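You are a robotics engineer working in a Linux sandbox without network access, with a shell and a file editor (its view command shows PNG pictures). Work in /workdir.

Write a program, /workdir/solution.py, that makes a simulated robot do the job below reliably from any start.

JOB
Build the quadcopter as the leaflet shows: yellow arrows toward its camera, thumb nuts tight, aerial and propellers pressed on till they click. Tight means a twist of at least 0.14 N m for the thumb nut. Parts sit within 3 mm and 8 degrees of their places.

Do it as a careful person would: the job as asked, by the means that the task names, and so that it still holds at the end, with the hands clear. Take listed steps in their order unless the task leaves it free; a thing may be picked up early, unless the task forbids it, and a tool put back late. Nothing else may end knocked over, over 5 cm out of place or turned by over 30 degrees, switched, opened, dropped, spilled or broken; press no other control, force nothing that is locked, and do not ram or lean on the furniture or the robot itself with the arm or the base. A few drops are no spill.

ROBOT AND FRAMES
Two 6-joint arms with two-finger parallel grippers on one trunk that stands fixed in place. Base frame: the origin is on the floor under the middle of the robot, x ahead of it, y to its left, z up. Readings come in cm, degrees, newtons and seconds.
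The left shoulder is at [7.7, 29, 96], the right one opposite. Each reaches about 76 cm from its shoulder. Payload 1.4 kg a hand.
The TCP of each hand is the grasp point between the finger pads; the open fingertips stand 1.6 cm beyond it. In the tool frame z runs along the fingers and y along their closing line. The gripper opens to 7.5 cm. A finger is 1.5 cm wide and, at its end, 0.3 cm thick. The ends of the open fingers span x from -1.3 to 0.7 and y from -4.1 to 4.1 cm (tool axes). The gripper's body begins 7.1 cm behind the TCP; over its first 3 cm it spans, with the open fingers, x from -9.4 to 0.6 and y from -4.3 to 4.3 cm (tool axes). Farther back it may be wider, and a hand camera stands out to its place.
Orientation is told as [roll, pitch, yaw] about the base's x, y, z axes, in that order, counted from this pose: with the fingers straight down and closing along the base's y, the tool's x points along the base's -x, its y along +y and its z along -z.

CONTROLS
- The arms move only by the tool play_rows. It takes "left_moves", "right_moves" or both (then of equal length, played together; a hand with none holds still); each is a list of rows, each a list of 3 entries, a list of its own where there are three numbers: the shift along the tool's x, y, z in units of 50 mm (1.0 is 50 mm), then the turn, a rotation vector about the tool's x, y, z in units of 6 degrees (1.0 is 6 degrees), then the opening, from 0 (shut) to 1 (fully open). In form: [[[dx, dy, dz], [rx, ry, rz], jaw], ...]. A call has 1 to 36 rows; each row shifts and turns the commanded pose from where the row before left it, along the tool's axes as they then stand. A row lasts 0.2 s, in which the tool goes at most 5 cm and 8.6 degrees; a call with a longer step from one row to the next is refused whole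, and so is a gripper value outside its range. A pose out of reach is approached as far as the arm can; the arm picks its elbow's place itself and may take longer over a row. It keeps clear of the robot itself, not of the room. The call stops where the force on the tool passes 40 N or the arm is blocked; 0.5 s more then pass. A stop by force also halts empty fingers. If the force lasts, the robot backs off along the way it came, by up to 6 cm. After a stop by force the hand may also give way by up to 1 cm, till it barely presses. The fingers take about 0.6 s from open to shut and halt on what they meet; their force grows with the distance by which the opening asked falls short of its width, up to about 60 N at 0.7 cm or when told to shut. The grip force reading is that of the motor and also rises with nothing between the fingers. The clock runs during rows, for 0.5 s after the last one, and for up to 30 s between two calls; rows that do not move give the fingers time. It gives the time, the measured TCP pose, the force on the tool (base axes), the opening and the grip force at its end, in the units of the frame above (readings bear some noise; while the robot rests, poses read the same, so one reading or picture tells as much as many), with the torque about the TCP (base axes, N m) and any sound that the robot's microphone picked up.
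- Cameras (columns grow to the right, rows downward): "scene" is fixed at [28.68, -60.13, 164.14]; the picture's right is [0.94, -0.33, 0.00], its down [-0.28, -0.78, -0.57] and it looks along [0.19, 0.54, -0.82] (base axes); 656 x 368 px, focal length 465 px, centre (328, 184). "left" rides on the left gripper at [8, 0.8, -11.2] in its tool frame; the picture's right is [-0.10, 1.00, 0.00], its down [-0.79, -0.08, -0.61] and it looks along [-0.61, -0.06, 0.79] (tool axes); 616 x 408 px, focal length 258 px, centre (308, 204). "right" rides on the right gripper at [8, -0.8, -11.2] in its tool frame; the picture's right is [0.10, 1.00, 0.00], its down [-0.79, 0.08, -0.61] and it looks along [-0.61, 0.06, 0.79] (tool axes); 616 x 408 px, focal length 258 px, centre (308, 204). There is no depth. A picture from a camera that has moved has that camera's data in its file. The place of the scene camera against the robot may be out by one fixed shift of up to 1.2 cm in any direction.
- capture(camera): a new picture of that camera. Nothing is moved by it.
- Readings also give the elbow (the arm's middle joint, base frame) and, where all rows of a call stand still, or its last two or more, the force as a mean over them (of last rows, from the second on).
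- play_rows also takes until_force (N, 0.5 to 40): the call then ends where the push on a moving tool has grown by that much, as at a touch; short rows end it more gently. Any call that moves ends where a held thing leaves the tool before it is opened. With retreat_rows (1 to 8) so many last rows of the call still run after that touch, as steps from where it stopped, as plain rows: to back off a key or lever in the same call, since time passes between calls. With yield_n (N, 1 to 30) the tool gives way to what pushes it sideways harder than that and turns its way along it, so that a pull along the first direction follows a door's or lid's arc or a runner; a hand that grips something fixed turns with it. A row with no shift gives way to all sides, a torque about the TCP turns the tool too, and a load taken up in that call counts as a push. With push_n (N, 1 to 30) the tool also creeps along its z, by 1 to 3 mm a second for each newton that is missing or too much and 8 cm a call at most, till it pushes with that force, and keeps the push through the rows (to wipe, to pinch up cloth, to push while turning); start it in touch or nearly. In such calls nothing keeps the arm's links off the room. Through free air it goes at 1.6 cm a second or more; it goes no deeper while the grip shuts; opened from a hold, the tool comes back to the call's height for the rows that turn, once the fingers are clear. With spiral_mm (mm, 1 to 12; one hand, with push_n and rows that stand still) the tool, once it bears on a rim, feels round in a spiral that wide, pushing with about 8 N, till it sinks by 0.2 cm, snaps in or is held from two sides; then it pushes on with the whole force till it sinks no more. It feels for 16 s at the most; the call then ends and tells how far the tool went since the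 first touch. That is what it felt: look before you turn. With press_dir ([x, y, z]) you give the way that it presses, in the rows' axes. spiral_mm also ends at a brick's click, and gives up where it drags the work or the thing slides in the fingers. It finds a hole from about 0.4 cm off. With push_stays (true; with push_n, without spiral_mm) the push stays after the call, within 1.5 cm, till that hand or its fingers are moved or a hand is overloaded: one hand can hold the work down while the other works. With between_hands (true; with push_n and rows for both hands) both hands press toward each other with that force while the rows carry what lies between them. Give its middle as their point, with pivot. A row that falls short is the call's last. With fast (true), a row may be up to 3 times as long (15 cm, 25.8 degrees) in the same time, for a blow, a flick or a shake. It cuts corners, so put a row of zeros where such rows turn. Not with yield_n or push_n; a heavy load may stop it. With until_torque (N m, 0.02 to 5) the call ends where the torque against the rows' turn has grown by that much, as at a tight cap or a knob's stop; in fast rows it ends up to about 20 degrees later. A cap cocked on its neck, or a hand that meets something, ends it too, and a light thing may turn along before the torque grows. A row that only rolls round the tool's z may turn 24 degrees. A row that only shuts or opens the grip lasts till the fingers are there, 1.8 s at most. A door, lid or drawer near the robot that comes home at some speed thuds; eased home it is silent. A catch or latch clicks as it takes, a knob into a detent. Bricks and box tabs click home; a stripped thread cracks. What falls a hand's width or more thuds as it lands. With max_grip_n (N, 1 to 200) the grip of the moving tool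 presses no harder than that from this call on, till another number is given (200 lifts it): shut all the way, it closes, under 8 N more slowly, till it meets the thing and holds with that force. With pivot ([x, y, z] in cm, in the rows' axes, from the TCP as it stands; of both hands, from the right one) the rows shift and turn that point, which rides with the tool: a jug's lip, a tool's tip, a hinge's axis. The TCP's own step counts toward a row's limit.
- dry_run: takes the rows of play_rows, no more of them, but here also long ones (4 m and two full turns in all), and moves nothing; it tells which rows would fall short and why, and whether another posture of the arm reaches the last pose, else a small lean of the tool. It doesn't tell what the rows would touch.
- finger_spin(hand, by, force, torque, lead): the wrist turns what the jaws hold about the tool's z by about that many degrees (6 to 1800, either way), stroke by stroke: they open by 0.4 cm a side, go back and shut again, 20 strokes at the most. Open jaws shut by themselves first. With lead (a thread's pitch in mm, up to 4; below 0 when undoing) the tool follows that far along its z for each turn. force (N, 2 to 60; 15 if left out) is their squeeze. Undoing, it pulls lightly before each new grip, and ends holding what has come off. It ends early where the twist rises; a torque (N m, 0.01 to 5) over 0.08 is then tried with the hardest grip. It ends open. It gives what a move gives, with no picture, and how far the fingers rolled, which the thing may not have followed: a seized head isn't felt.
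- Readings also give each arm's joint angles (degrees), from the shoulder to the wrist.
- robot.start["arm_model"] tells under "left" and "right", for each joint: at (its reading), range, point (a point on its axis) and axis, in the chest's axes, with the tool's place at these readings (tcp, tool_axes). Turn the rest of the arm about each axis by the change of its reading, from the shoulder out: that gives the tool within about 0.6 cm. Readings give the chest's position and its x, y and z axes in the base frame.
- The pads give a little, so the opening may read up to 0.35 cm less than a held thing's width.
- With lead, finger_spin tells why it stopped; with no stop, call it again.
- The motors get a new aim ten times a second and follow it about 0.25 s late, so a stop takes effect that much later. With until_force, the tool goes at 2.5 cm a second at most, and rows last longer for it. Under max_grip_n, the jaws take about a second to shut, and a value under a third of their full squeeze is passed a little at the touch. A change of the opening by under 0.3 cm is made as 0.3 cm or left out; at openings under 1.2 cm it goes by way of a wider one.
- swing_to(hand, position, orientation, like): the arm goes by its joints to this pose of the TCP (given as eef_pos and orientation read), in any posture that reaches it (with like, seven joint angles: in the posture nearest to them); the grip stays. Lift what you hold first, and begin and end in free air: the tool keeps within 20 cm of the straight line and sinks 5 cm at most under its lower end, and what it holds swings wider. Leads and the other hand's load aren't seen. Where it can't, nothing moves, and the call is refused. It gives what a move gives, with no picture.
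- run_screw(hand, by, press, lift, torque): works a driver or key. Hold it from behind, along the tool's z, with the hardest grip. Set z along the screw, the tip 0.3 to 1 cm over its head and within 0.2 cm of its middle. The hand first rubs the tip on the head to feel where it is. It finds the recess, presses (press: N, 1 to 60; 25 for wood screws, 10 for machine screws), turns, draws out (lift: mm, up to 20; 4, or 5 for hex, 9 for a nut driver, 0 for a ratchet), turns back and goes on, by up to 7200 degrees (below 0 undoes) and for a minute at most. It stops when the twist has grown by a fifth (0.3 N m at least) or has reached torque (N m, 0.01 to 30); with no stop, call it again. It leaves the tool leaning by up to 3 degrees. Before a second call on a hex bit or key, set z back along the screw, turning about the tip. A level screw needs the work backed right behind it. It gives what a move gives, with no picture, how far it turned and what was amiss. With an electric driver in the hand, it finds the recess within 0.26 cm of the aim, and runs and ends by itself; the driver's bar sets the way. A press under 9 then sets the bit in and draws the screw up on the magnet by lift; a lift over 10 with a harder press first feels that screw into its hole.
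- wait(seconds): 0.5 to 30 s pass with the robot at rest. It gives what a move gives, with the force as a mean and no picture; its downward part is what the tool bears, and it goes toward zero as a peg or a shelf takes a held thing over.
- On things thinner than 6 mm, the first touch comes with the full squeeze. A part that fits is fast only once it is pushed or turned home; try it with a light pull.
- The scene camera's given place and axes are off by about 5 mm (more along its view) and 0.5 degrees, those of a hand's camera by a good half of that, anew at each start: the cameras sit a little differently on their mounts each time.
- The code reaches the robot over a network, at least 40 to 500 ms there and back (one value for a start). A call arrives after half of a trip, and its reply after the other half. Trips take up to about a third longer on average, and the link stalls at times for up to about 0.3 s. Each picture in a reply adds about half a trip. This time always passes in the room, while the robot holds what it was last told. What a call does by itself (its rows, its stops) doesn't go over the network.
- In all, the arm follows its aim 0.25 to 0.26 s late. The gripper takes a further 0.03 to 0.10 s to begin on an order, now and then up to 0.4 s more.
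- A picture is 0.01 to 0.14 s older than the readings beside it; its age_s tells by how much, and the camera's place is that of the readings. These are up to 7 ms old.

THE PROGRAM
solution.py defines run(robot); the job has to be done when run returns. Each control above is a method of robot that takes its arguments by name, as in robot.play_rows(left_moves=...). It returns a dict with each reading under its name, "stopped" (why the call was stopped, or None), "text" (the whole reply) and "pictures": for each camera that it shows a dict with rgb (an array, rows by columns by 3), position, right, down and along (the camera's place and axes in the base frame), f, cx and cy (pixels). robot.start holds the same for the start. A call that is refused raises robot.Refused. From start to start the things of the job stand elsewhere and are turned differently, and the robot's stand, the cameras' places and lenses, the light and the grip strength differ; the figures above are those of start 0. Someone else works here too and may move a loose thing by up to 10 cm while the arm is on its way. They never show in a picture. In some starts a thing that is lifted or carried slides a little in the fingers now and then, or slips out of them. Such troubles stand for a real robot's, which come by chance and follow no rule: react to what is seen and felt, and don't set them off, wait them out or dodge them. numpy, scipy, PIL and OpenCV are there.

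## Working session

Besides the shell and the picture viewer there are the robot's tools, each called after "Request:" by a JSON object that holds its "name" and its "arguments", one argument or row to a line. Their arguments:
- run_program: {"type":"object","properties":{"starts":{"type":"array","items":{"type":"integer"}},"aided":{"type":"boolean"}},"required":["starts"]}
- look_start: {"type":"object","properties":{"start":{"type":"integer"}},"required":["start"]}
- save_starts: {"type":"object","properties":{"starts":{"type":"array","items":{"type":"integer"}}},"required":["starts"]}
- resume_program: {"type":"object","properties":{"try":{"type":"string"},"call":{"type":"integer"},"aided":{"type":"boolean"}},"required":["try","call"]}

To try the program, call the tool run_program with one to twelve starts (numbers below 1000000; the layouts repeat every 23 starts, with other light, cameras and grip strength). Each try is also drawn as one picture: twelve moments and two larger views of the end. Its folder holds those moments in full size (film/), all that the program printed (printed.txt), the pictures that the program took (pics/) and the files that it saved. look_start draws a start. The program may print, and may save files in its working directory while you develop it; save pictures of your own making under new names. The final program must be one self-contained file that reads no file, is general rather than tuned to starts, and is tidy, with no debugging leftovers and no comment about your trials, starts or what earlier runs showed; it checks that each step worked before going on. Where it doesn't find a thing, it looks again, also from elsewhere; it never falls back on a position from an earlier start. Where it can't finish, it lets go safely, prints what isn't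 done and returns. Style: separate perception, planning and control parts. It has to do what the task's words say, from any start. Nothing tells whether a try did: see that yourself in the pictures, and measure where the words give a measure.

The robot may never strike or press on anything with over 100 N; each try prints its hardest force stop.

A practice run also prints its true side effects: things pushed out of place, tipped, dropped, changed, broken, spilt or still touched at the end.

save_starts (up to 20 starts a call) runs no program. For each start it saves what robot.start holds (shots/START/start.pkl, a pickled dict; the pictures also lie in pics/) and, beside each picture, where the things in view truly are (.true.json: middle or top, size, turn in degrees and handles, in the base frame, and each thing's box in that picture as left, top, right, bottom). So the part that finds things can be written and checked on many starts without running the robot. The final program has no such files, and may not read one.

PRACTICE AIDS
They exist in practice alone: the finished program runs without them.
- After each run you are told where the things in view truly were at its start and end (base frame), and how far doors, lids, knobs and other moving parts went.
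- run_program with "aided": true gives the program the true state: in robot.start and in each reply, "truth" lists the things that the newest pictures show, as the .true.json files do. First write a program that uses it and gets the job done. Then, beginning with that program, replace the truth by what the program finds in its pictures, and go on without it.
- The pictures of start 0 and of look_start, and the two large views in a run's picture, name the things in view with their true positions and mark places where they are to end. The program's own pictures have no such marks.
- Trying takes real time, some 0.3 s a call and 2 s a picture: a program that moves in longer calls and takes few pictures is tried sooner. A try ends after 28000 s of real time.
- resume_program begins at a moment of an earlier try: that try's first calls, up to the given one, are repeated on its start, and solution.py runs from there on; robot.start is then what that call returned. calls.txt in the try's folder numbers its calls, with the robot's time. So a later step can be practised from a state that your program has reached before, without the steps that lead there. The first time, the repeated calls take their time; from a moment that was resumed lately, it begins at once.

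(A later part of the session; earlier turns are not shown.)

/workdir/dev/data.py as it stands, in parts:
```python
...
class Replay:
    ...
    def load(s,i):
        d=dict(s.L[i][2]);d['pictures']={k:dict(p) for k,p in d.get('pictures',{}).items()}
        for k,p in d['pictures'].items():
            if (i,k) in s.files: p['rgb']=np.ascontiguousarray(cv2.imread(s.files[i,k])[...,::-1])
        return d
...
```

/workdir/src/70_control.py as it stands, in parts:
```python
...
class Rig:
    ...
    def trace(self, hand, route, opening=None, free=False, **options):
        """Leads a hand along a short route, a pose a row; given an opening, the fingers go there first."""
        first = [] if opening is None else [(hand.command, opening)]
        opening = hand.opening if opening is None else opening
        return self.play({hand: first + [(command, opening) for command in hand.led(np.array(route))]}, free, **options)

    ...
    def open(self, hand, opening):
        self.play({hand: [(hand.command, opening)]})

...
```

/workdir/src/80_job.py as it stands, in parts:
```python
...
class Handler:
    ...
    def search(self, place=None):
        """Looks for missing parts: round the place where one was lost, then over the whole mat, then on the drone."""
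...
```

```bash
cd /workdir && cat > /tmp/stir.py <<'E'
import re,glob,sys
rows=[]
for f in sorted(glob.glob(f'/workdir/runs/{sys.argv[1]}_start*/trace.txt')):
    L=open(f).read().splitlines(); cur=None
    for l in L:
        if 'VARIANT' in l:
            cur=dict(n=f.split('start')[1][:2],v=re.search(r'\(.*?\)',l).group(0),slot=l.split(') ')[1][:11],t=[],g=[],s=[],p=[]); rows.append(cur)
        elif cur is None: continue
        elif 'MOVE' in l: cur=None
        elif 'TRUTH' in l:
            m=re.search(r'\[\((-?[\d.]+), ([\d.]+)\)',l); cur['t'].append('%4.0f/%s'%(float(m.group(1)),m.group(2)[1:]) if m else '-')
        elif 'GAUGE' in l: cur['g'].append(l.split()[-1])
        elif 'stroke' in l: cur['s'].append(l.split()[3]+('S' if 'stopped' in l else ''))
        elif ' press ' in l: cur['p'].append(','.join(re.search(r'\[ *(.*?)\]',l).group(1).split()[:3]))
for r in sorted(rows,key=lambda r:r['v']): print(r['n'],r['v'],r['slot'],*r['t'],'| g',*r['g'],'| s',*r['s'],'|',r['p'][-1:] )
E
python3 /tmp/stir.py 019
```

```text
44 (2.0, 0.62, 12) front right  -23/1.0  -22/1.0  -22/0.9  -56/1.0 -151/1.0 | g 0.47 0.47 0.50 | s 0.06 0.08 0.06 0.07 | ['-6.9,-0.8,2.7']
36 (2.0, 0.62, 9) rear right   112/1.0  112/0.9  112/0.9   79/1.0  -19/1.0 | g 0.48 0.48 0.49 | s 0.07 0.07 0.07 0.04 | ['-4.7,1.2,1.6']
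37 (2.0, 0.62, 9) rear right    21/1.0   21/1.0   21/1.0   -6/1.0  -86/1.0 | g 0.47 0.47 0.48 | s 0.06 0.06 0.09 0.05 | ['-4.6,0.7,0.']
38 (2.0, 0.62, 9) front right | g | s | []
41 (2.0, 0.62, 9) front left    16/1.0   16/1.0   16/1.0  -17/1.0 -116/1.0 | g 0.35 0.30 0.28 | s 0.07 0.08 0.07 0.02 | ['-6.2,-1.8,3.1']
42 (2.0, 0.62, 9) rear left t | g | s | []
45 (2.0, 0.62, 9) rear right    47/1.0   47/1.0   47/0.9   21/1.0  -59/1.0 | g 0.49 0.48 0.50 | s 0.08 0.11 0.11 0.06 | ['-4.2,0.7,1.']
38 (2.0, 0.78, 12) rear left t   51/1.0   51/0.9   51/0.9   18/1.0  -78/1.0 | g 0.46 0.47 0.46 | s 0.09 0.11 0.09 0.07 | ['-3.,-1.3,3.7']
39 (2.0, 0.78, 12) rear right   141/1.0  142/0.9  142/0.8  127/1.1   82/1.1 | g 0.48 0.45 0.49 | s 0.07 0.07 0.05 0.10 | ['-2.,0.4,0.9']
40 (2.0, 0.78, 12) front left  -180/1.0  180/1.0  180/0.9  147/1.0   48/0.9 | g 0.43 0.42 0.41 | s 0.03 0.08 0.08 0.13 | ['-9.1,-3.2,3.4']
46 (2.0, 0.78, 12) rear right   -42/1.0  -42/0.9  -42/0.9  -69/1.0 -149/1.0 | g 0.41 0.40 0.42 | s 0.11 0.06 0.10 0.06 | ['-2.3,1.2,2.']
35 (2.0, 0.78, 9) front left   101/1.0  101/1.0  101/0.9   68/1.0  -28/1.0 | g 0.47 0.46 0.39 | s 0.00 0.03 0.10 0.12 | ['-8.7,-3.1,3.9']
43 (2.0, 0.78, 9) rear right    78/1.0   78/0.9   78/0.9   64/1.0   21/1.0 | g 0.46 0.44 0.47 | s 0.06 0.09 0.09 0.11 | ['-3.2,0.9,1.7']
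44 (2.0, 0.78, 9) rear left t  -53/1.0  -53/0.9  -53/0.9  -67/1.0 -110/1.0 | g 0.47 0.46 0.52 | s 0.12 0.05 0.06 -0.03 | ['-2.2,-1.4,2.1']
36 (3.5, 0.62, 12) rear left t   27/1.0   28/1.0   28/0.9   13/1.0  -29/1.0 | g 0.47 0.47 0.49 | s 0.07 0.07 0.03 0.11 | ['-3.9,-2.2,2.1']
37 (3.5, 0.62, 12) rear left t   82/1.0   82/0.9   82/1.0   50/1.0  -47/0.9 | g 0.47 0.05 0.15 | s 0.10 0.08 0.09 0.06 | ['-1.4,-1.8,5.6']
38 (3.5, 0.62, 12) front left     3/1.0    3/1.0    3/0.9  -30/1.0 -128/0.9 | g 0.45 0.42 0.41 | s 0.11 0.06 0.06 0.04 | ['-7.5,-0.7,0.6']
39 (3.5, 0.62, 12) front right  -45/1.0  -45/0.9  -45/0.9  -78/1.0 -175/0.9 | g 0.47 0.46 0.43 | s 0.03 0.05 0.05 0.10 | ['-7.1,-0.1,1.3']
41 (3.5, 0.62, 12) rear right  -100/1.0 -100/1.0 -100/0.9 -134/1.0  130/1.0 | g 0.45 0.45 0.49 | s 0.09 0.09 0.09 0.06 | ['-3.,0.8,0.4']
45 (3.5, 0.62, 12) rear left t   30/1.0   29/1.0   30/1.0   -3/1.0  -99/1.0 | g 0.47 0.47 0.48 | s 0.06 0.08 0.07 0.09 | ['-3.5,-1.6,0.3']
46 (3.5, 0.62, 12) front right | g | s | []
43 (3.5, 0.62, 9) front right  -77/1.0  -77/1.0  -77/1.0 -111/1.0  155/1.0 | g 0.41 0.38 0.43 | s 0.07 0.08 -0.03 0.06 | ['-6.5,1.5,1.3']
44 (3.5, 0.62, 9) front left    48/1.0   48/1.0   48/1.0   14/0.9  -85/0.9 | g 0.44 0.43 0.44 | s 0.05 0.10 0.09 0.09 | ['-4.9,-2.6,4.5']
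35 (3.5, 0.78, 12) rear right   172/1.0  172/0.9  172/0.9  144/1.0   65/0.9 | g 0.42 0.41 0.46 | s 0.13 0.07 0.12 0.06 | ['-2.8,0.7,0.6']
36 (3.5, 0.78, 12) front right | g | s | []
37 (3.5, 0.78, 12) front right   21/1.0   20/1.0   21/1.0  -12/1.0 -111/1.0 | g 0.35 0.36 0.36 | s 0.08 0.06 0.07 0.05 | ['-8.3,0.8,-1.2']
42 (3.5, 0.78, 12) front left  | g | s | []
43 (3.5, 0.78, 12) rear left t  -68/1.0  -69/0.9  -68/0.9 -100/1.0  163/1.0 | g 0.44 0.43 0.46 | s 0.07 0.06 0.07 0.09 | ['-2.1,-2.1,0.4']
45 (3.5, 0.78, 12) front right -128/1.0 -127/1.0 -128/1.0 -160/1.0  103/1.0 | g 0.42 0.41 0.45 | s 0.06 0.05 0.10 0.05 | ['-8.4,1.7,0.7']
39 (3.5, 0.78, 9) rear left t  151/1.0  150/0.9  151/0.9  118/1.0   21/1.0 | g 0.48 0.45 0.49 | s 0.07 0.11 0.11 0.03 | ['-2.5,-0.9,0.6']
40 (3.5, 0.78, 9) rear right    97/1.0   97/0.9   97/0.9   75/1.0   13/1.0 | g 0.46 0.46 0.45 | s 0.08 0.10 0.06 0.05 | ['-3.9,0.1,0.4']
46 (3.5, 0.78, 9) rear left t  141/1.0  141/0.9  141/0.9  109/1.0   12/1.0 | g 0.44 0.08 0.16 | s 0.00 0.05 0.05 0.08 | ['-0.2,-1.8,3.7']
35 (5.0, 0.62, 12) front right | g | s | []
43 (5.0, 0.62, 12) front left    54/1.0   54/0.9   54/0.8   21/1.0  -78/0.9 | g 0.47 0.47 0.43 | s 0.05 0.07 0.07 0.08 | ['-5.9,-0.4,0.3']
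44 (5.0, 0.62, 12) rear right   167/1.0  167/0.9  167/0.8  147/1.0   86/1.0 | g 0.47 0.16 0.49 | s 0.05 0.08 0.07 0.00 | ['-3.5,2.8,-0.1']
38 (5.0, 0.62, 9) rear right  -131/1.0 -131/0.9 -131/0.9 -152/1.0  146/1.0 | g 0.45 0.44 0.49 | s 0.10 0.09 0.07 0.10 | ['-2.7,0.2,0.2']
39 (5.0, 0.62, 9) front left   144/1.0  144/1.0  144/0.9  111/1.0   11/1.0 | g 0.45 0.43 0.48 | s 0.10 0.15 0.10 0.09 | ['-7.3,0.9,0.8']
40 (5.0, 0.62, 9) front right -132/1.0 -132/1.0 -132/0.9 -165/1.0   98/0.9 | g 0.39 0.39 0.40 | s 0.02 0.09 0.09 0.09 | ['-3.,0.3,2.']
41 (5.0, 0.62, 9) rear left t  -68/1.0  -68/1.0  -67/0.9  -94/1.0 -173/1.0 | g 0.48 0.11 0.22 | s 0.05 0.08 -0.01 0.09 | ['-0.3,-2.2,4.6']
46 (5.0, 0.62, 9) front left    23/1.0   23/1.0   23/1.0  -10/1.0 -108/0.9 | g 0.45 0.46 0.39 | s 0.07 0.08 0.10 0.05 | ['-4.1,1.,3.7']
40 (5.0, 0.78, 12) rear left t  -38/1.0  -39/0.9  -38/0.9  -71/1.0 -169/1.0 | g 0.47 0.46 0.46 | s 0.06 0.08 0.05 0.09 | ['-4.2,-0.2,-0.7']
35 (5.0, 0.78, 9) rear left t -110/1.0 -110/0.9 -111/0.9 -142/1.0  121/1.0 | g 0.48 0.08 0.44 | s 0.06 0.08 0.05 -0.01 | ['-2.9,-1.1,-0.2']
36 (5.0, 0.78, 9) front left  | g | s | []
37 (5.0, 0.78, 9) front left   178/1.0  178/1.0  178/0.9  145/1.0   47/1.0 | g 0.47 0.45 0.26 | s 0.10 0.07 0.06 0.05 | ['-6.6,1.7,1.3']
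41 (5.0, 0.78, 9) front right   42/1.0   42/0.7   42/0.6   10/1.0  -87/0.9 | g 0.37 0.35 0.35 | s 0.07 0.03 0.00 0.03 | ['-5.2,4.7,3.']
42 (5.0, 0.78, 9) rear right  | g | s | []
45 (5.0, 0.78, 9) front left   142/1.0  142/0.9  142/0.9  109/1.0   10/0.9 | g 0.50 0.48 0.43 | s 0.09 0.10 0.06 0.05 | ['-5.7,-0.4,2.4']
```

```bash
cd /workdir && for n in 35 36 38 46; do echo == $n; grep -n "MOVE\|VARIANT\|RELOC\|fast \|NOT IN\|LOST\|engaged False\|!!" runs/019_start$n/trace.txt | cut -c1-150 | head -24; done
```

```text
== 35
1:  39.7 #36 MOVE thumb nut left (35.6,6.9,77.1) L34 b-54 -> (56.6,4.1,82.7) L35 b-30 rear left thumb nut cost 2.8
19:  94.0 #57 fast True
26:  97.5 #62 VARIANT (5.0, 0.78, 9) rear left thumb nut True
59: 145.7 #97 MOVE thumb nut left (34.9,10.5,77.2) L26 b-13 -> (56.7,10.0,82.8) L30 b-30 rear right thumb nut cost 4.4
79: 171.9 #120 fast True
86: 175.5 #125 VARIANT (3.5, 0.78, 12) rear right thumb nut True
122: 233.2 #163 MOVE thumb nut right (34.9,-17.8,77.2) L28 b24 -> (51.0,3.0,82.8) L30 b60 front left thumb nut cost 1.9
141: 257.8 #185 fast True
148: 261.1 #190 VARIANT (2.0, 0.78, 9) front left thumb nut True
182: 312.1 #226 MOVE thumb nut left (43.2,-24.6,76.9) L46 b-70 -> (50.4,10.2,82.5) L45 b-30 front right thumb nut cost 4.4
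194: 327.2 #238 MOVE thumb nut right (43.7,-26.1,77.1) L-1 b76 -> (39.1,-6.0,77.0) L-0 b58 spot cost 5.7
208: 349.2 #256 MOVE thumb nut left (39.3,-5.7,77.1) L12 b-94 -> (51.1,10.0,82.7) L15 b-45 front right thumb nut cost 1.5
226: 374.0 #277 fast False
235: 384.1 #286 fast False
243: 393.4 #293 fast False
251: 402.8 #300 fast False
259: 412.2 #307 fast False
269: 422.9 #317 fast False
276: 431.3 #323 fast False
283: 439.6 #329 fast False
291: 449.0 #336 fast False
293: 450.5 #337 engaged False
306: 464.2 #352 fast True
311: 467.8 #357 NOT IN PLACE front right thumb nut [ -4.3 2.6 5.8 -0.1 1.1 156. ] 0.27
== 36
1:  40.2 #36 MOVE thumb nut right (38.0,-6.0,77.1) L35 b32 -> (57.5,-11.2,82.7) L35 b60 rear left thumb nut cost 4.4
20:  97.4 #58 fast True
27: 100.7 #63 VARIANT (3.5, 0.62, 12) rear left thumb nut True
61: 157.3 #99 MOVE thumb nut right (57.3,-21.1,76.9) L36 b54 -> (57.4,-5.1,82.5) L35 b60 rear right thumb nut cost 2.8
83: 186.6 #124 fast True
90: 190.4 #129 VARIANT (2.0, 0.62, 9) rear right thumb nut True
123: 239.5 #164 MOVE thumb nut right (39.1,-36.0,77.1) L16 b-98 -> (51.8,-10.9,82.7) L15 b75 front left thumb nut cost 1.4
142: 270.8 #186 fast False
156: 286.4 #200 fast False
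168: 300.4 #211 fast False
178: 311.0 #221 fast False
186: 320.4 #228 fast False
194: 329.8 #235 fast True
199: 333.4 #240 NOT IN PLACE front left thumb nut [ -3.1 0.8 9.1 -2.2 2.9 -174.9] 0.22
200: 333.4 #240 MOVE thumb nut right (51.5,-11.2,83.1) L37 b81 -> (51.4,-11.0,82.2) L35 b45 front left thumb nut cost 9.6
220: 361.5 #263 fast True
225: 364.9 #268 NOT IN PLACE front left thumb nut [ 0.3 -0.1 9.7 -0.3 -0.7 -179.8] 0.32
226: 364.9 #268 MOVE thumb nut right (51.6,-10.8,83.4) L15 b46 -> (51.8,-10.9,82.4) L15 b75 front left thumb nut cost 10.5
245: 391.2 #290 fast True
250: 394.5 #295 NOT IN PLACE front left thumb nut [ -0.4 -2.7 12.9 0.7 4.3 -174.5] 0.28
251: 394.5 #295 MOVE thumb nut right (51.7,-11.2,83.9) L18 b66 -> (51.6,-10.8,82.7) L15 b45 front left thumb nut cost 11.0
271: 422.5 #318 fast True
276: 425.8 #323 NOT IN PLACE front left thumb nut [ 4.5 4. 13.2 -2.6 -2.2 157.6] 0.28
277: 425.8 #323 MOVE thumb nut right (51.9,-10.4,83.7) L22 b38 -> (52.1,-11.0,82.4) L20 b105 front left thumb nut cost 11.1
== 38
1:  47.0 #36 MOVE thumb nut left (33.9,15.1,77.0) L30 b-11 -> (56.8,8.4,82.5) L30 b-31 rear left thumb nut cost 2.7
19: 106.4 #57 fast False
29: 119.5 #67 fast False
37: 130.1 #74 fast True
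44: 133.9 #79 VARIANT (2.0, 0.78, 12) rear left thumb nut True
77: 194.2 #114 MOVE thumb nut left (35.2,5.6,77.2) L30 b-8 -> (56.8,14.4,82.8) L30 b-31 rear right thumb nut cost 4.4
96: 223.9 #136 fast True
103: 227.8 #141 VARIANT (5.0, 0.62, 9) rear right thumb nut True
137: 285.9 #177 MOVE thumb nut right (55.7,-12.4,77.1) L21 b4 -> (51.0,7.4,82.1) L40 b59 front left thumb nut cost 1.7
155: 314.5 #198 fast True
162: 318.6 #203 VARIANT (3.5, 0.62, 12) front left thumb nut True
195: 381.6 #238 MOVE thumb nut left (40.6,16.9,77.1) L16 b-4 -> (51.2,14.4,82.7) L15 b-46 front right thumb nut cost 1.3
213: 410.0 #259 fast False
223: 422.5 #269 fast False
231: 433.3 #276 fast False
239: 443.9 #283 fast False
253: 462.3 #297 fast False
261: 472.8 #304 fast False
269: 483.5 #311 fast False
277: 494.1 #318 fast False
279: 495.9 #319 engaged False
292: 513.5 #334 fast False
302: 525.9 #344 fast True
307: 529.7 #349 NOT IN PLACE front right thumb nut [ 1.6 8.4 17.6 3.7 0.7 158. ] 0.13
== 46
1:  45.6 #36 MOVE thumb nut left (36.1,7.0,77.1) L34 b-81 -> (56.7,-0.1,82.7) L35 b-30 rear left thumb nut cost 3.0
20: 103.9 #58 fast False
30: 116.5 #68 fast True
37: 120.2 #73 VARIANT (3.5, 0.78, 9) rear left thumb nut True
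69: 176.6 #107 MOVE thumb nut right (49.9,-8.5,76.8) L44 b-46 -> (56.9,4.6,82.3) L45 b60 rear right thumb nut cost 4.0
86: 205.9 #127 fast True
93: 209.7 #132 VARIANT (2.0, 0.78, 12) rear right thumb nut True
127: 271.4 #168 MOVE thumb nut right (49.2,-5.5,77.1) L26 b95 -> (51.0,-1.0,82.6) L25 b45 front left thumb nut cost 1.9
148: 301.8 #192 fast False
156: 311.6 #200 fast True
163: 315.4 #205 VARIANT (5.0, 0.62, 9) front left thumb nut True
196: 372.0 #240 MOVE thumb nut right (43.2,-35.4,77.0) L-1 b-111 -> (43.2,-6.9,77.0) L-0 b133 spot cost 5.2
209: 400.5 #257 MOVE thumb nut left (43.1,-6.6,77.0) L18 b-44 -> (51.0,5.8,82.7) L20 b-45 front right thumb nut cost 1.7
228: 433.3 #279 fast False
238: 445.2 #289 fast False
246: 455.5 #296 fast False
254: 465.7 #303 fast True
259: 469.3 #308 NOT IN PLACE front right thumb nut [ 2.2 0.4 11. 1.3 -10. 155.6] 0.08
260: 469.3 #308 MOVE thumb nut left (51.8,6.3,83.5) L43 b-99 -> (50.4,5.7,82.2) L50 b-15 front right thumb nut cost 10.5
264: 475.5 #310 MOVE thumb nut left (50.5,4.6,83.6) L19 b-72 -> (50.8,5.6,82.4) L25 b-15 front right thumb nut cost 11.0
284: 503.7 #333 fast True
289: 507.8 #338 NOT IN PLACE front right thumb nut [ 0.7 0.4 14.1 -2. -0.2 -150.6] 0.35
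290: 507.8 #338 MOVE thumb nut left (50.9,5.5,84.0) L24 b-0 -> (51.1,6.0,82.6) L25 b-60 front right thumb nut cost 10.8
309: 537.1 #360 fast False
```

```bash
cd /workdir && sed -n 218,236p runs/019_start35/trace.txt | cut -c1-170; echo; sed -n 220,240p runs/019_start46/trace.txt | cut -c1-170; echo; grep -h -B3 "fast True" runs/019_start4[0134]/trace.txt | grep -v "^--" | cut -c1-110 | head -24
```

```text
 365.6 #269 measure [0.31] [ 1.4 0.2 -2.7 -0.2 0.1 0. ] fix [ 0. 1.1 0.5 -0.1 0.1 -0.4] [-2.1 0.6 0.9 -0.2 0. -0.2]
 367.0 #270 glide [ 1.7 -1.8 -8. -0.2 -0.3 -0.5] miss [ 0.5 -0.3 1.3 -0.1 -0.2 -0.1] F [ 7.7 -3. 0.4] 
 367.0 #272 measure [0.35] [-0.1 -0.2 -0.1 0.5 -0.2 -0.1] fix [ 0.5 1.1 1.2 -0.1 0.2 -0.4] [-2.1 0.7 1. -0.2 0.1 -0.1]
 368.2 #273 glide [-0.3 0.1 -2.1 0.5 -0.1 0.1] miss [-0. -0.3 -0. -0.1 0.1 0.1] F [0.8 0.5 1.1] 
 369.7 #274 press 5 3 part [-1.1 -0.1 -2.5 0.2 0. 0.1] F [ 3. -0.4 2. ] 
 371.5 #275 press 6 3 part [ 0.5 0.7 -0.2 -0.1 -0.1 0.4] F [ 2.8 -0.6 1.3] 
 373.1 #276 press 5 0 part [-0.6 0.3 -3.2 0.1 0.2 0. ] F [-1.5 1. -3.4] 
 374.0 #277 press 2 0 part [-0.7 0.4 -0.5 0.2 0.1 0.1] F [-2.9 2.1 0.2] 
 374.0 #277 fast False
 375.6 #278 press 3 0 part [-0.7 0.5 -1.7 0.2 0.2 -0.3] F [-0.9 0.5 -2.5] 
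 376.6 #279 glide [ 0.6 -0.4 2.7 -0.2 -0.2 0.3] miss [-0.6 0.4 -2.6 0.2 0.2 -0.3] F [-0.4 1.1 -2.2] 
 376.6 #281 measure [0.34] [-0.1 0.1 0.3 -0.2 -0.2 -0.1] fix [ 0.9 1. 4.5 0.1 0.1 -0.2] [-0.7 -0.1 2.2 0.3 -0.1 -0.1]
 377.9 #282 glide [ 0.2 0.1 4.6 -0. -0. 0.5] miss [-0. 0.2 -1.4 -0.1 -0.1 0.1] F [ 9.2 -2.6 -2.4] 
 379.5 #283 press 5 3 part [-3.8 1.1 -4.3 0.5 0.9 0. ] F [0.9 1. 1.9] 
 381.4 #284 press 6 3 part [-0.1 -1. 2.1 -0.2 -0. 0.3] F [ 5.7 -2.9 -0.3] 
 383.1 #285 press 5 0 part [ 0.5 0.1 5.1 -0.1 -0.3 0.1] F [ 4.3 -2. 0.2] 
 384.1 #286 press 2 0 part [-0.2 -1.3 3.3 -0. -0.2 0. ] F [-0.7 1.5 0.4] 
 384.1 #286 fast False
 385.6 #287 press 3 0 part [ 0.9 0.8 4.9 0. -0.4 0.3] F [-8.5 2.1 -2.1] 

 423.4 #271 measure [0.29] [ 1.2 0.3 -1.7 -0.4 -0.2 0. ] fix [-0.1 -1.1 0.9 -0.1 0. -0.2] [ 0.7 -2.2 0.1 -0.1 -0.1 -0.3]
 425.2 #272 glide [ 2.2 -0.7 -5.6 -0.5 0.3 -0.3] miss [ 0.3 -1.1 -0.5 -0.1 0.3 -0.1] F [-2.7 1.5 -0.5] 
 425.2 #274 measure [0.32] [-0.1 -0.1 -0. 0.4 -0.2 -0.1] fix [-0.3 -0.6 0.4 -0. 0.2 -0.2] [ 0.9 -2.1 0.2 -0.1 -0.1 -0.3]
 426.9 #275 glide [-0.7 0.7 -1.5 0.4 -0.5 0.2] miss [ 0. -0.4 0.4 0. 0.4 0. ] F [ 1.9 -1.6 -1.2] 
 428.5 #276 press 5 3 part [-0.5 0.5 -3.1 -0.1 -0.1 -0.3] F [ 3.5 -1.5 3.9] 
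 430.4 #277 press 6 3 part [-0.3 -0.2 0.9 0.1 -0.3 0.1] F [-2.5 1.3 0. ] 
 432.1 #278 press 5 0 part [-0.2 -0.2 -4.3 0.1 0.1 -0. ] F [ 3.6 -2.1 -2.2] 
 433.3 #279 press 2 0 part [-1. -0.5 -0.1 0.1 0.1 0.2] F [-1.8 1.5 0. ] 
 433.3 #279 fast False
 434.9 #280 press 3 0 part [-1. -0.3 -4.4 0.2 0.1 -0.2] F [-0.7 1.1 -3.3] 
 436.0 #281 glide [ 1. 0.4 5.4 -0.2 -0.1 0.2] miss [-0.5 -0.2 -4.6 0.2 0.1 -0.2] F [-0.4 -0.1 -3.5] 
 436.0 #283 measure [0.34] [-0. -0. 0.4 0.1 0.1 -0. ] fix [ 0.2 0. 2.1 -0. 0.1 0.1] [ 0.4 -1.6 1. 0.1 0.1 0.1]
 437.7 #284 glide [-0.1 -0.1 5.1 -0.2 -0.1 0.5] miss [ 0.3 1.1 -3.1 -0. -0.1 -0.2] F [ 4.4 -2.5 -2.9] 
 438.8 #285 glide [-0.3 -1.1 3.1 0. 0.1 0.2] miss [-0.2 0.2 -0.2 0.1 0.1 -0.1] F [ 1.6 -1. -2. ] 
 440.5 #286 press 5 3 part [-1.3 -0.4 -4. 0. 0. 0.1] F [ 2.5 -1. 0.3] 
 442.4 #287 press 6 3 part [0.3 0.3 0.3 0.1 0.2 0.3] F [-4.4 1. -2.7] 
 444.1 #288 press 5 0 part [-2.5 1.2 -1.5 0.3 0.6 0. ] F [ 1.2 -0.4 -2.2] 
 445.2 #289 press 2 0 part [-3.5 0.2 7.9 0.1 0.3 0.2] F [-4.8 1.9 2.5] 
 445.2 #289 fast False
 446.9 #290 press 3 0 part [-3.4 2.1 2.8 0.2 0.8 0.1] F [-6.9 2.7 -4. ] 
 448.0 #291 glide [ 3.9 -0.7 -3.3 -0.2 -0.8 -0.1] miss [-4.1 0.9 2.1 0.2 0.7 0.2] F [ 1.8 -0.3 2.1] 

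  95.8 #56 press 6 3 part [-0.2 0. 1.8 -0.2 -0.2 -0.2] F [ 5.4 -1.5 -0.8] 
  97.4 #57 press 5 0 part [-1.7 1.5 -6.2 0.3 0.5 -0. ] F [ 1. 0. -2.4] 
  98.4 #58 press 2 0 part [-0.7 -0.8 0. 0.1 0.4 0.1] F [ 1.6 -0.3 2.2] 
  98.4 #58 fast True
 179.4 #115 press 6 3 part [ 0. -0.5 0.6 -0.2 0.1 -0.2] F [-3.6 0.4 0.2] 
 181.0 #116 press 5 0 part [-1. 0.9 -6.1 0.4 0.4 -0.1] F [ 0.4 -0.2 -3.6] 
 182.1 #117 press 2 0 part [-0.1 0.6 0.1 0.3 0.3 -0.2] F [ 0.6 -0.1 0.5] 
 182.1 #117 fast True
 261.1 #176 press 6 3 part [-0.9 -1.3 0.1 -0.2 -0.2 0.1] F [-4.6 -3.7 1. ] 
 262.7 #177 press 5 0 part [-0.2 -1. -9.2 -0.2 0.1 -0. ] F [-0.6 0. -3.2] 
 263.8 #178 press 2 0 part [-0.3 -0.2 0.5 -0.1 -0.2 -0.2] F [ 6.6 3.9 -0.9] 
 263.8 #178 fast True
 358.5 #244 press 6 3 part [-0.2 0.3 1.5 0.4 0.2 0.2] F [ 7.4 -2. -2. ] 
 360.1 #245 press 5 0 part [ 0.3 0.8 -5.8 0.2 0.3 0.1] F [ 1.5 0.1 -3. ] 
 361.1 #246 press 2 0 part [ 0.1 -0.1 -0.4 0.2 0.1 0.1] F [ 1.9 -0.1 -1.6] 
 361.1 #246 fast True
  97.6 #57 press 6 3 part [ 0.2 -1.1 1.6 -0.2 -0.2 0.2] F [ 1.4 -0.2 -0.6] 
  99.2 #58 press 5 0 part [-2.4 2.7 -7.9 0.7 0.7 0. ] F [ 0. 1.1 -2.5] 
 100.3 #59 press 2 0 part [-1.3 0.6 0.2 0.1 0.2 0.2] F [-4.6 2. 1.5] 
 100.3 #59 fast True
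 182.7 #119 press 6 3 part [-1.1 -0.4 0.8 -0.1 0.1 -0.2] F [-0.7 -0.3 -0.4] 
 184.3 #120 press 5 0 part [-1. -1.4 -9.3 -0.3 0.4 -0.1] F [ 0.8 0.2 -3.2] 
 185.4 #121 press 2 0 part [-0.7 0.1 0.3 0. 0.1 -0. ] F [2.7 0.8 1.8] 
 185.4 #121 fast True
```

```bash
cd /workdir && python3 - <<'E'
import re,glob
for f in sorted(glob.glob('/workdir/runs/019_start*/trace.txt')):
    L=open(f).read().splitlines(); first=False; out=[]; seen=set()
    for i,l in enumerate(L):
        if 'MOVE' in l and 'spot' not in l:
            name=re.search(r'(front|rear) (left|right)',l).group(0); first=name not in seen; seen.add(name)
        if first and ' fast ' in l:
            first=False
            g=lambda k:[float(x) for x in re.search(r'\[ *(.*?)\]',L[k]).group(1).split()]
            a,b,c,d=g(i-4),g(i-3),g(i-2),g(i-1)
            out.append('%s%s lat%.1f z%.1f tw%.1f rise%.1f'%(name[0],name.split()[1][0],(a[0]**2+a[1]**2)**.5,a[2],b[2],12+c[2]))
    print(f.split('start')[1][:2],' | '.join(out))
E
cat /tmp/nf.py | head -20
```

```text
35 rl lat0.8 z-2.6 tw0.6 rise5.6 | rr lat1.0 z-3.9 tw0.6 rise4.0 | fl lat2.4 z-3.4 tw2.2 rise6.1
36 rl lat0.6 z-3.2 tw1.0 rise3.1 | rr lat1.4 z-1.9 tw0.7 rise5.1 | fl lat0.6 z-3.1 tw1.2 rise7.9
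37 rl lat1.2 z-3.6 tw2.0 rise3.9 | rr lat1.0 z-3.4 tw0.7 rise5.8 | fl lat1.4 z-3.8 tw0.2 rise9.6 | fr lat2.7 z-3.6 tw0.6 rise1.7
38 rl lat1.2 z-1.7 tw-0.5 rise8.8 | rr lat1.8 z-3.1 tw1.0 rise4.8 | fl lat1.8 z-3.8 tw0.9 rise3.6 | fr lat0.7 z-2.7 tw0.2 rise7.5
39 rl lat0.9 z-2.1 tw0.1 rise4.5 | rr lat2.0 z-2.4 tw0.7 rise4.7 | fl lat1.8 z-5.3 tw1.0 rise11.5 | fr lat0.6 z-2.5 tw0.8 rise5.7
40 rl lat0.8 z-3.0 tw1.8 rise5.8 | rr lat0.4 z-2.7 tw0.6 rise5.9 | fl lat1.8 z-2.8 tw0.1 rise2.8 | fr lat1.4 z-3.0 tw1.5 rise6.2
41 rl lat0.6 z-3.5 tw1.6 rise4.1 | rr lat0.8 z-3.7 tw0.8 rise2.7 | fl lat0.8 z-4.3 tw0.8 rise4.4 | fr lat1.3 z-4.1 tw1.4 rise4.1
42 rl lat1.7 z-3.1 tw0.8 rise9.0 | fr lat5.7 z-9.9 tw-5.7 rise12.1
43 rl lat1.3 z-2.1 tw0.5 rise5.5 | rr lat1.8 z-2.4 tw0.6 rise2.7 | fl lat1.0 z-3.1 tw0.7 rise4.0 | fr lat0.8 z-3.4 tw0.6 rise5.7
44 rl lat2.1 z-3.3 tw1.2 rise3.6 | rr lat1.0 z-3.0 tw1.7 rise3.2 | fl lat1.3 z-2.9 tw1.0 rise1.8 | fr lat1.6 z-2.5 tw1.1 rise5.1
45 rl lat0.6 z-3.2 tw0.1 rise4.9 | rr lat1.0 z-2.4 tw1.2 rise3.5 | fl lat1.0 z-2.4 tw0.3 rise7.6 | fr lat3.3 z-2.6 tw1.1 rise13.9
46 rl lat2.4 z-3.5 tw2.1 rise7.9 | rr lat1.5 z-5.0 tw1.7 rise2.8 | fl lat1.4 z-2.9 tw-0.2 rise8.5 | fr lat0.7 z-3.1 tw0.9 rise7.7
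import re,glob,numpy as np
vec=lambda s:np.array(re.search(r'part \[(.*?)\]',s).group(1).split(),float)
for f in sorted(glob.glob('runs/018_start*/trace.txt')):
    L=[l for l in open(f) if ' press ' in l or ' fast ' in l or 'MOVE' in l];out=[];bad=0
    for i,l in enumerate(L):
        if 'MOVE' in l: mv=l
        if ' fast ' in l and 'nut' in mv:
            a,b,c=vec(L[i-4]),vec(L[i-3]),vec(L[i-2])
            bad+='False' in l
            if bad<3: out.append('%s sit %.1f tw(%.0f,%.0f,%.0f) rise %.1f'%(l.split()[-1][0],a[2],b[0],b[1],b[2],12+c[2]))
    if out: print(f[14:16],' | '.join(out))
```

```bash
cd /workdir && python3 /tmp/nf.py; python3 - <<'E'
import pickle
L=pickle.load(open('/workdir/runs/019_start40/log.pkl','rb'))
for i in range(78,96):
    n,kw,d=L[i]
    r=kw.get('left_moves') or kw.get('right_moves') or []
    s='left' if 'left_moves' in kw else 'right'
    print(i,n,len(r),[round(x[2]*7.5,1) for x in r][:2],'%.2f'%(d.get('clock',0)-L[i-1][2].get('clock',0)),d.get(s+'_width'),d.get(s+'_gripper_force'))
E
```

```text
24 F sit -2.6 tw(-0,0,1) rise 10.1 | T sit -2.8 tw(-0,-1,0) rise 3.2 | T sit -2.9 tw(-1,-0,1) rise 1.6 | T sit -3.5 tw(-1,0,1) rise 1.4 | T sit -4.1 tw(-1,1,2) rise 1.3
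25 T sit -1.1 tw(-1,-1,-1) rise 1.9 | T sit -3.2 tw(1,0,1) rise 2.9 | T sit -3.2 tw(0,0,2) rise 1.5 | T sit -1.8 tw(-0,-3,1) rise 0.5
26 T sit -2.7 tw(0,-0,1) rise 2.7 | T sit -1.2 tw(2,0,1) rise 1.2 | T sit -2.7 tw(0,0,1) rise 0.5 | T sit -2.3 tw(-1,0,0) rise 0.6
28 F sit -2.1 tw(-15,6,-24) rise 28.3 | F sit -1.6 tw(-8,3,-2) rise 9.4
29 F sit -1.7 tw(1,2,7) rise 17.3 | T sit -2.8 tw(-1,0,1) rise 4.0 | F sit -1.7 tw(0,-0,3) rise 12.0 | T sit -3.1 tw(-1,-0,1) rise 2.7
31 T sit -2.6 tw(-0,-0,1) rise 1.9 | T sit -2.7 tw(-0,-1,0) rise 1.8 | T sit -2.6 tw(0,-0,1) rise 1.0 | F sit -3.7 tw(-12,-10,-16) rise 13.7 | T sit -3.1 tw(-5,-5,-7) rise 5.1 | T sit 2.2 tw(-11,-3,2) rise 1.3 | F sit -7.5 tw(1,-0,-0) rise 13.3
32 T sit -3.1 tw(2,0,1) rise 2.1 | T sit -3.5 tw(1,1,2) rise 1.2 | T sit -3.0 tw(-2,-0,1) rise 2.8
34 T sit -3.2 tw(-0,-1,1) rise 1.6 | T sit -2.5 tw(-1,0,1) rise 1.3 | T sit -2.9 tw(-0,-2,0) rise 1.4 | F sit -17.5 tw(-2,-2,-7) rise 11.7 | F sit -16.0 tw(-0,-3,-6) rise 12.1
78 play_rows 4 [0.0, 0.0] 1.70 2.6 0.1
79 play_rows 4 [2.6, 2.6] 1.40 2.6 0.1
80 capture 0 [] -132.70 None None
81 play_rows 3 [2.6, 2.6] 134.30 2.6 0.0
82 play_rows 2 [2.6, 2.6] 1.10 2.6 0.1
83 play_rows 1 [0.0] 1.00 1.91 51.6
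84 play_rows 4 [0.0, 0.0] 1.70 1.91 51.7
85 capture 0 [] -138.10 None None
86 play_rows 6 [2.6, 2.6] 140.30 2.62 0.1
87 play_rows 1 [0.0] 1.10 1.91 52.3
88 play_rows 4 [0.0, 0.0] 1.60 1.91 51.4
89 play_rows 6 [2.6, 2.6] 2.10 2.6 0.1
90 play_rows 1 [0.0] 1.10 1.95 52.0
91 play_rows 5 [0.0, 0.0] 2.00 1.95 52.5
92 play_rows 6 [2.6, 2.6] 2.00 2.65 0.0
93 play_rows 1 [0.0] 1.00 1.91 51.9
94 play_rows 4 [0.0, 0.0] 1.60 1.91 52.0
95 capture 0 [] -152.80 None None
```

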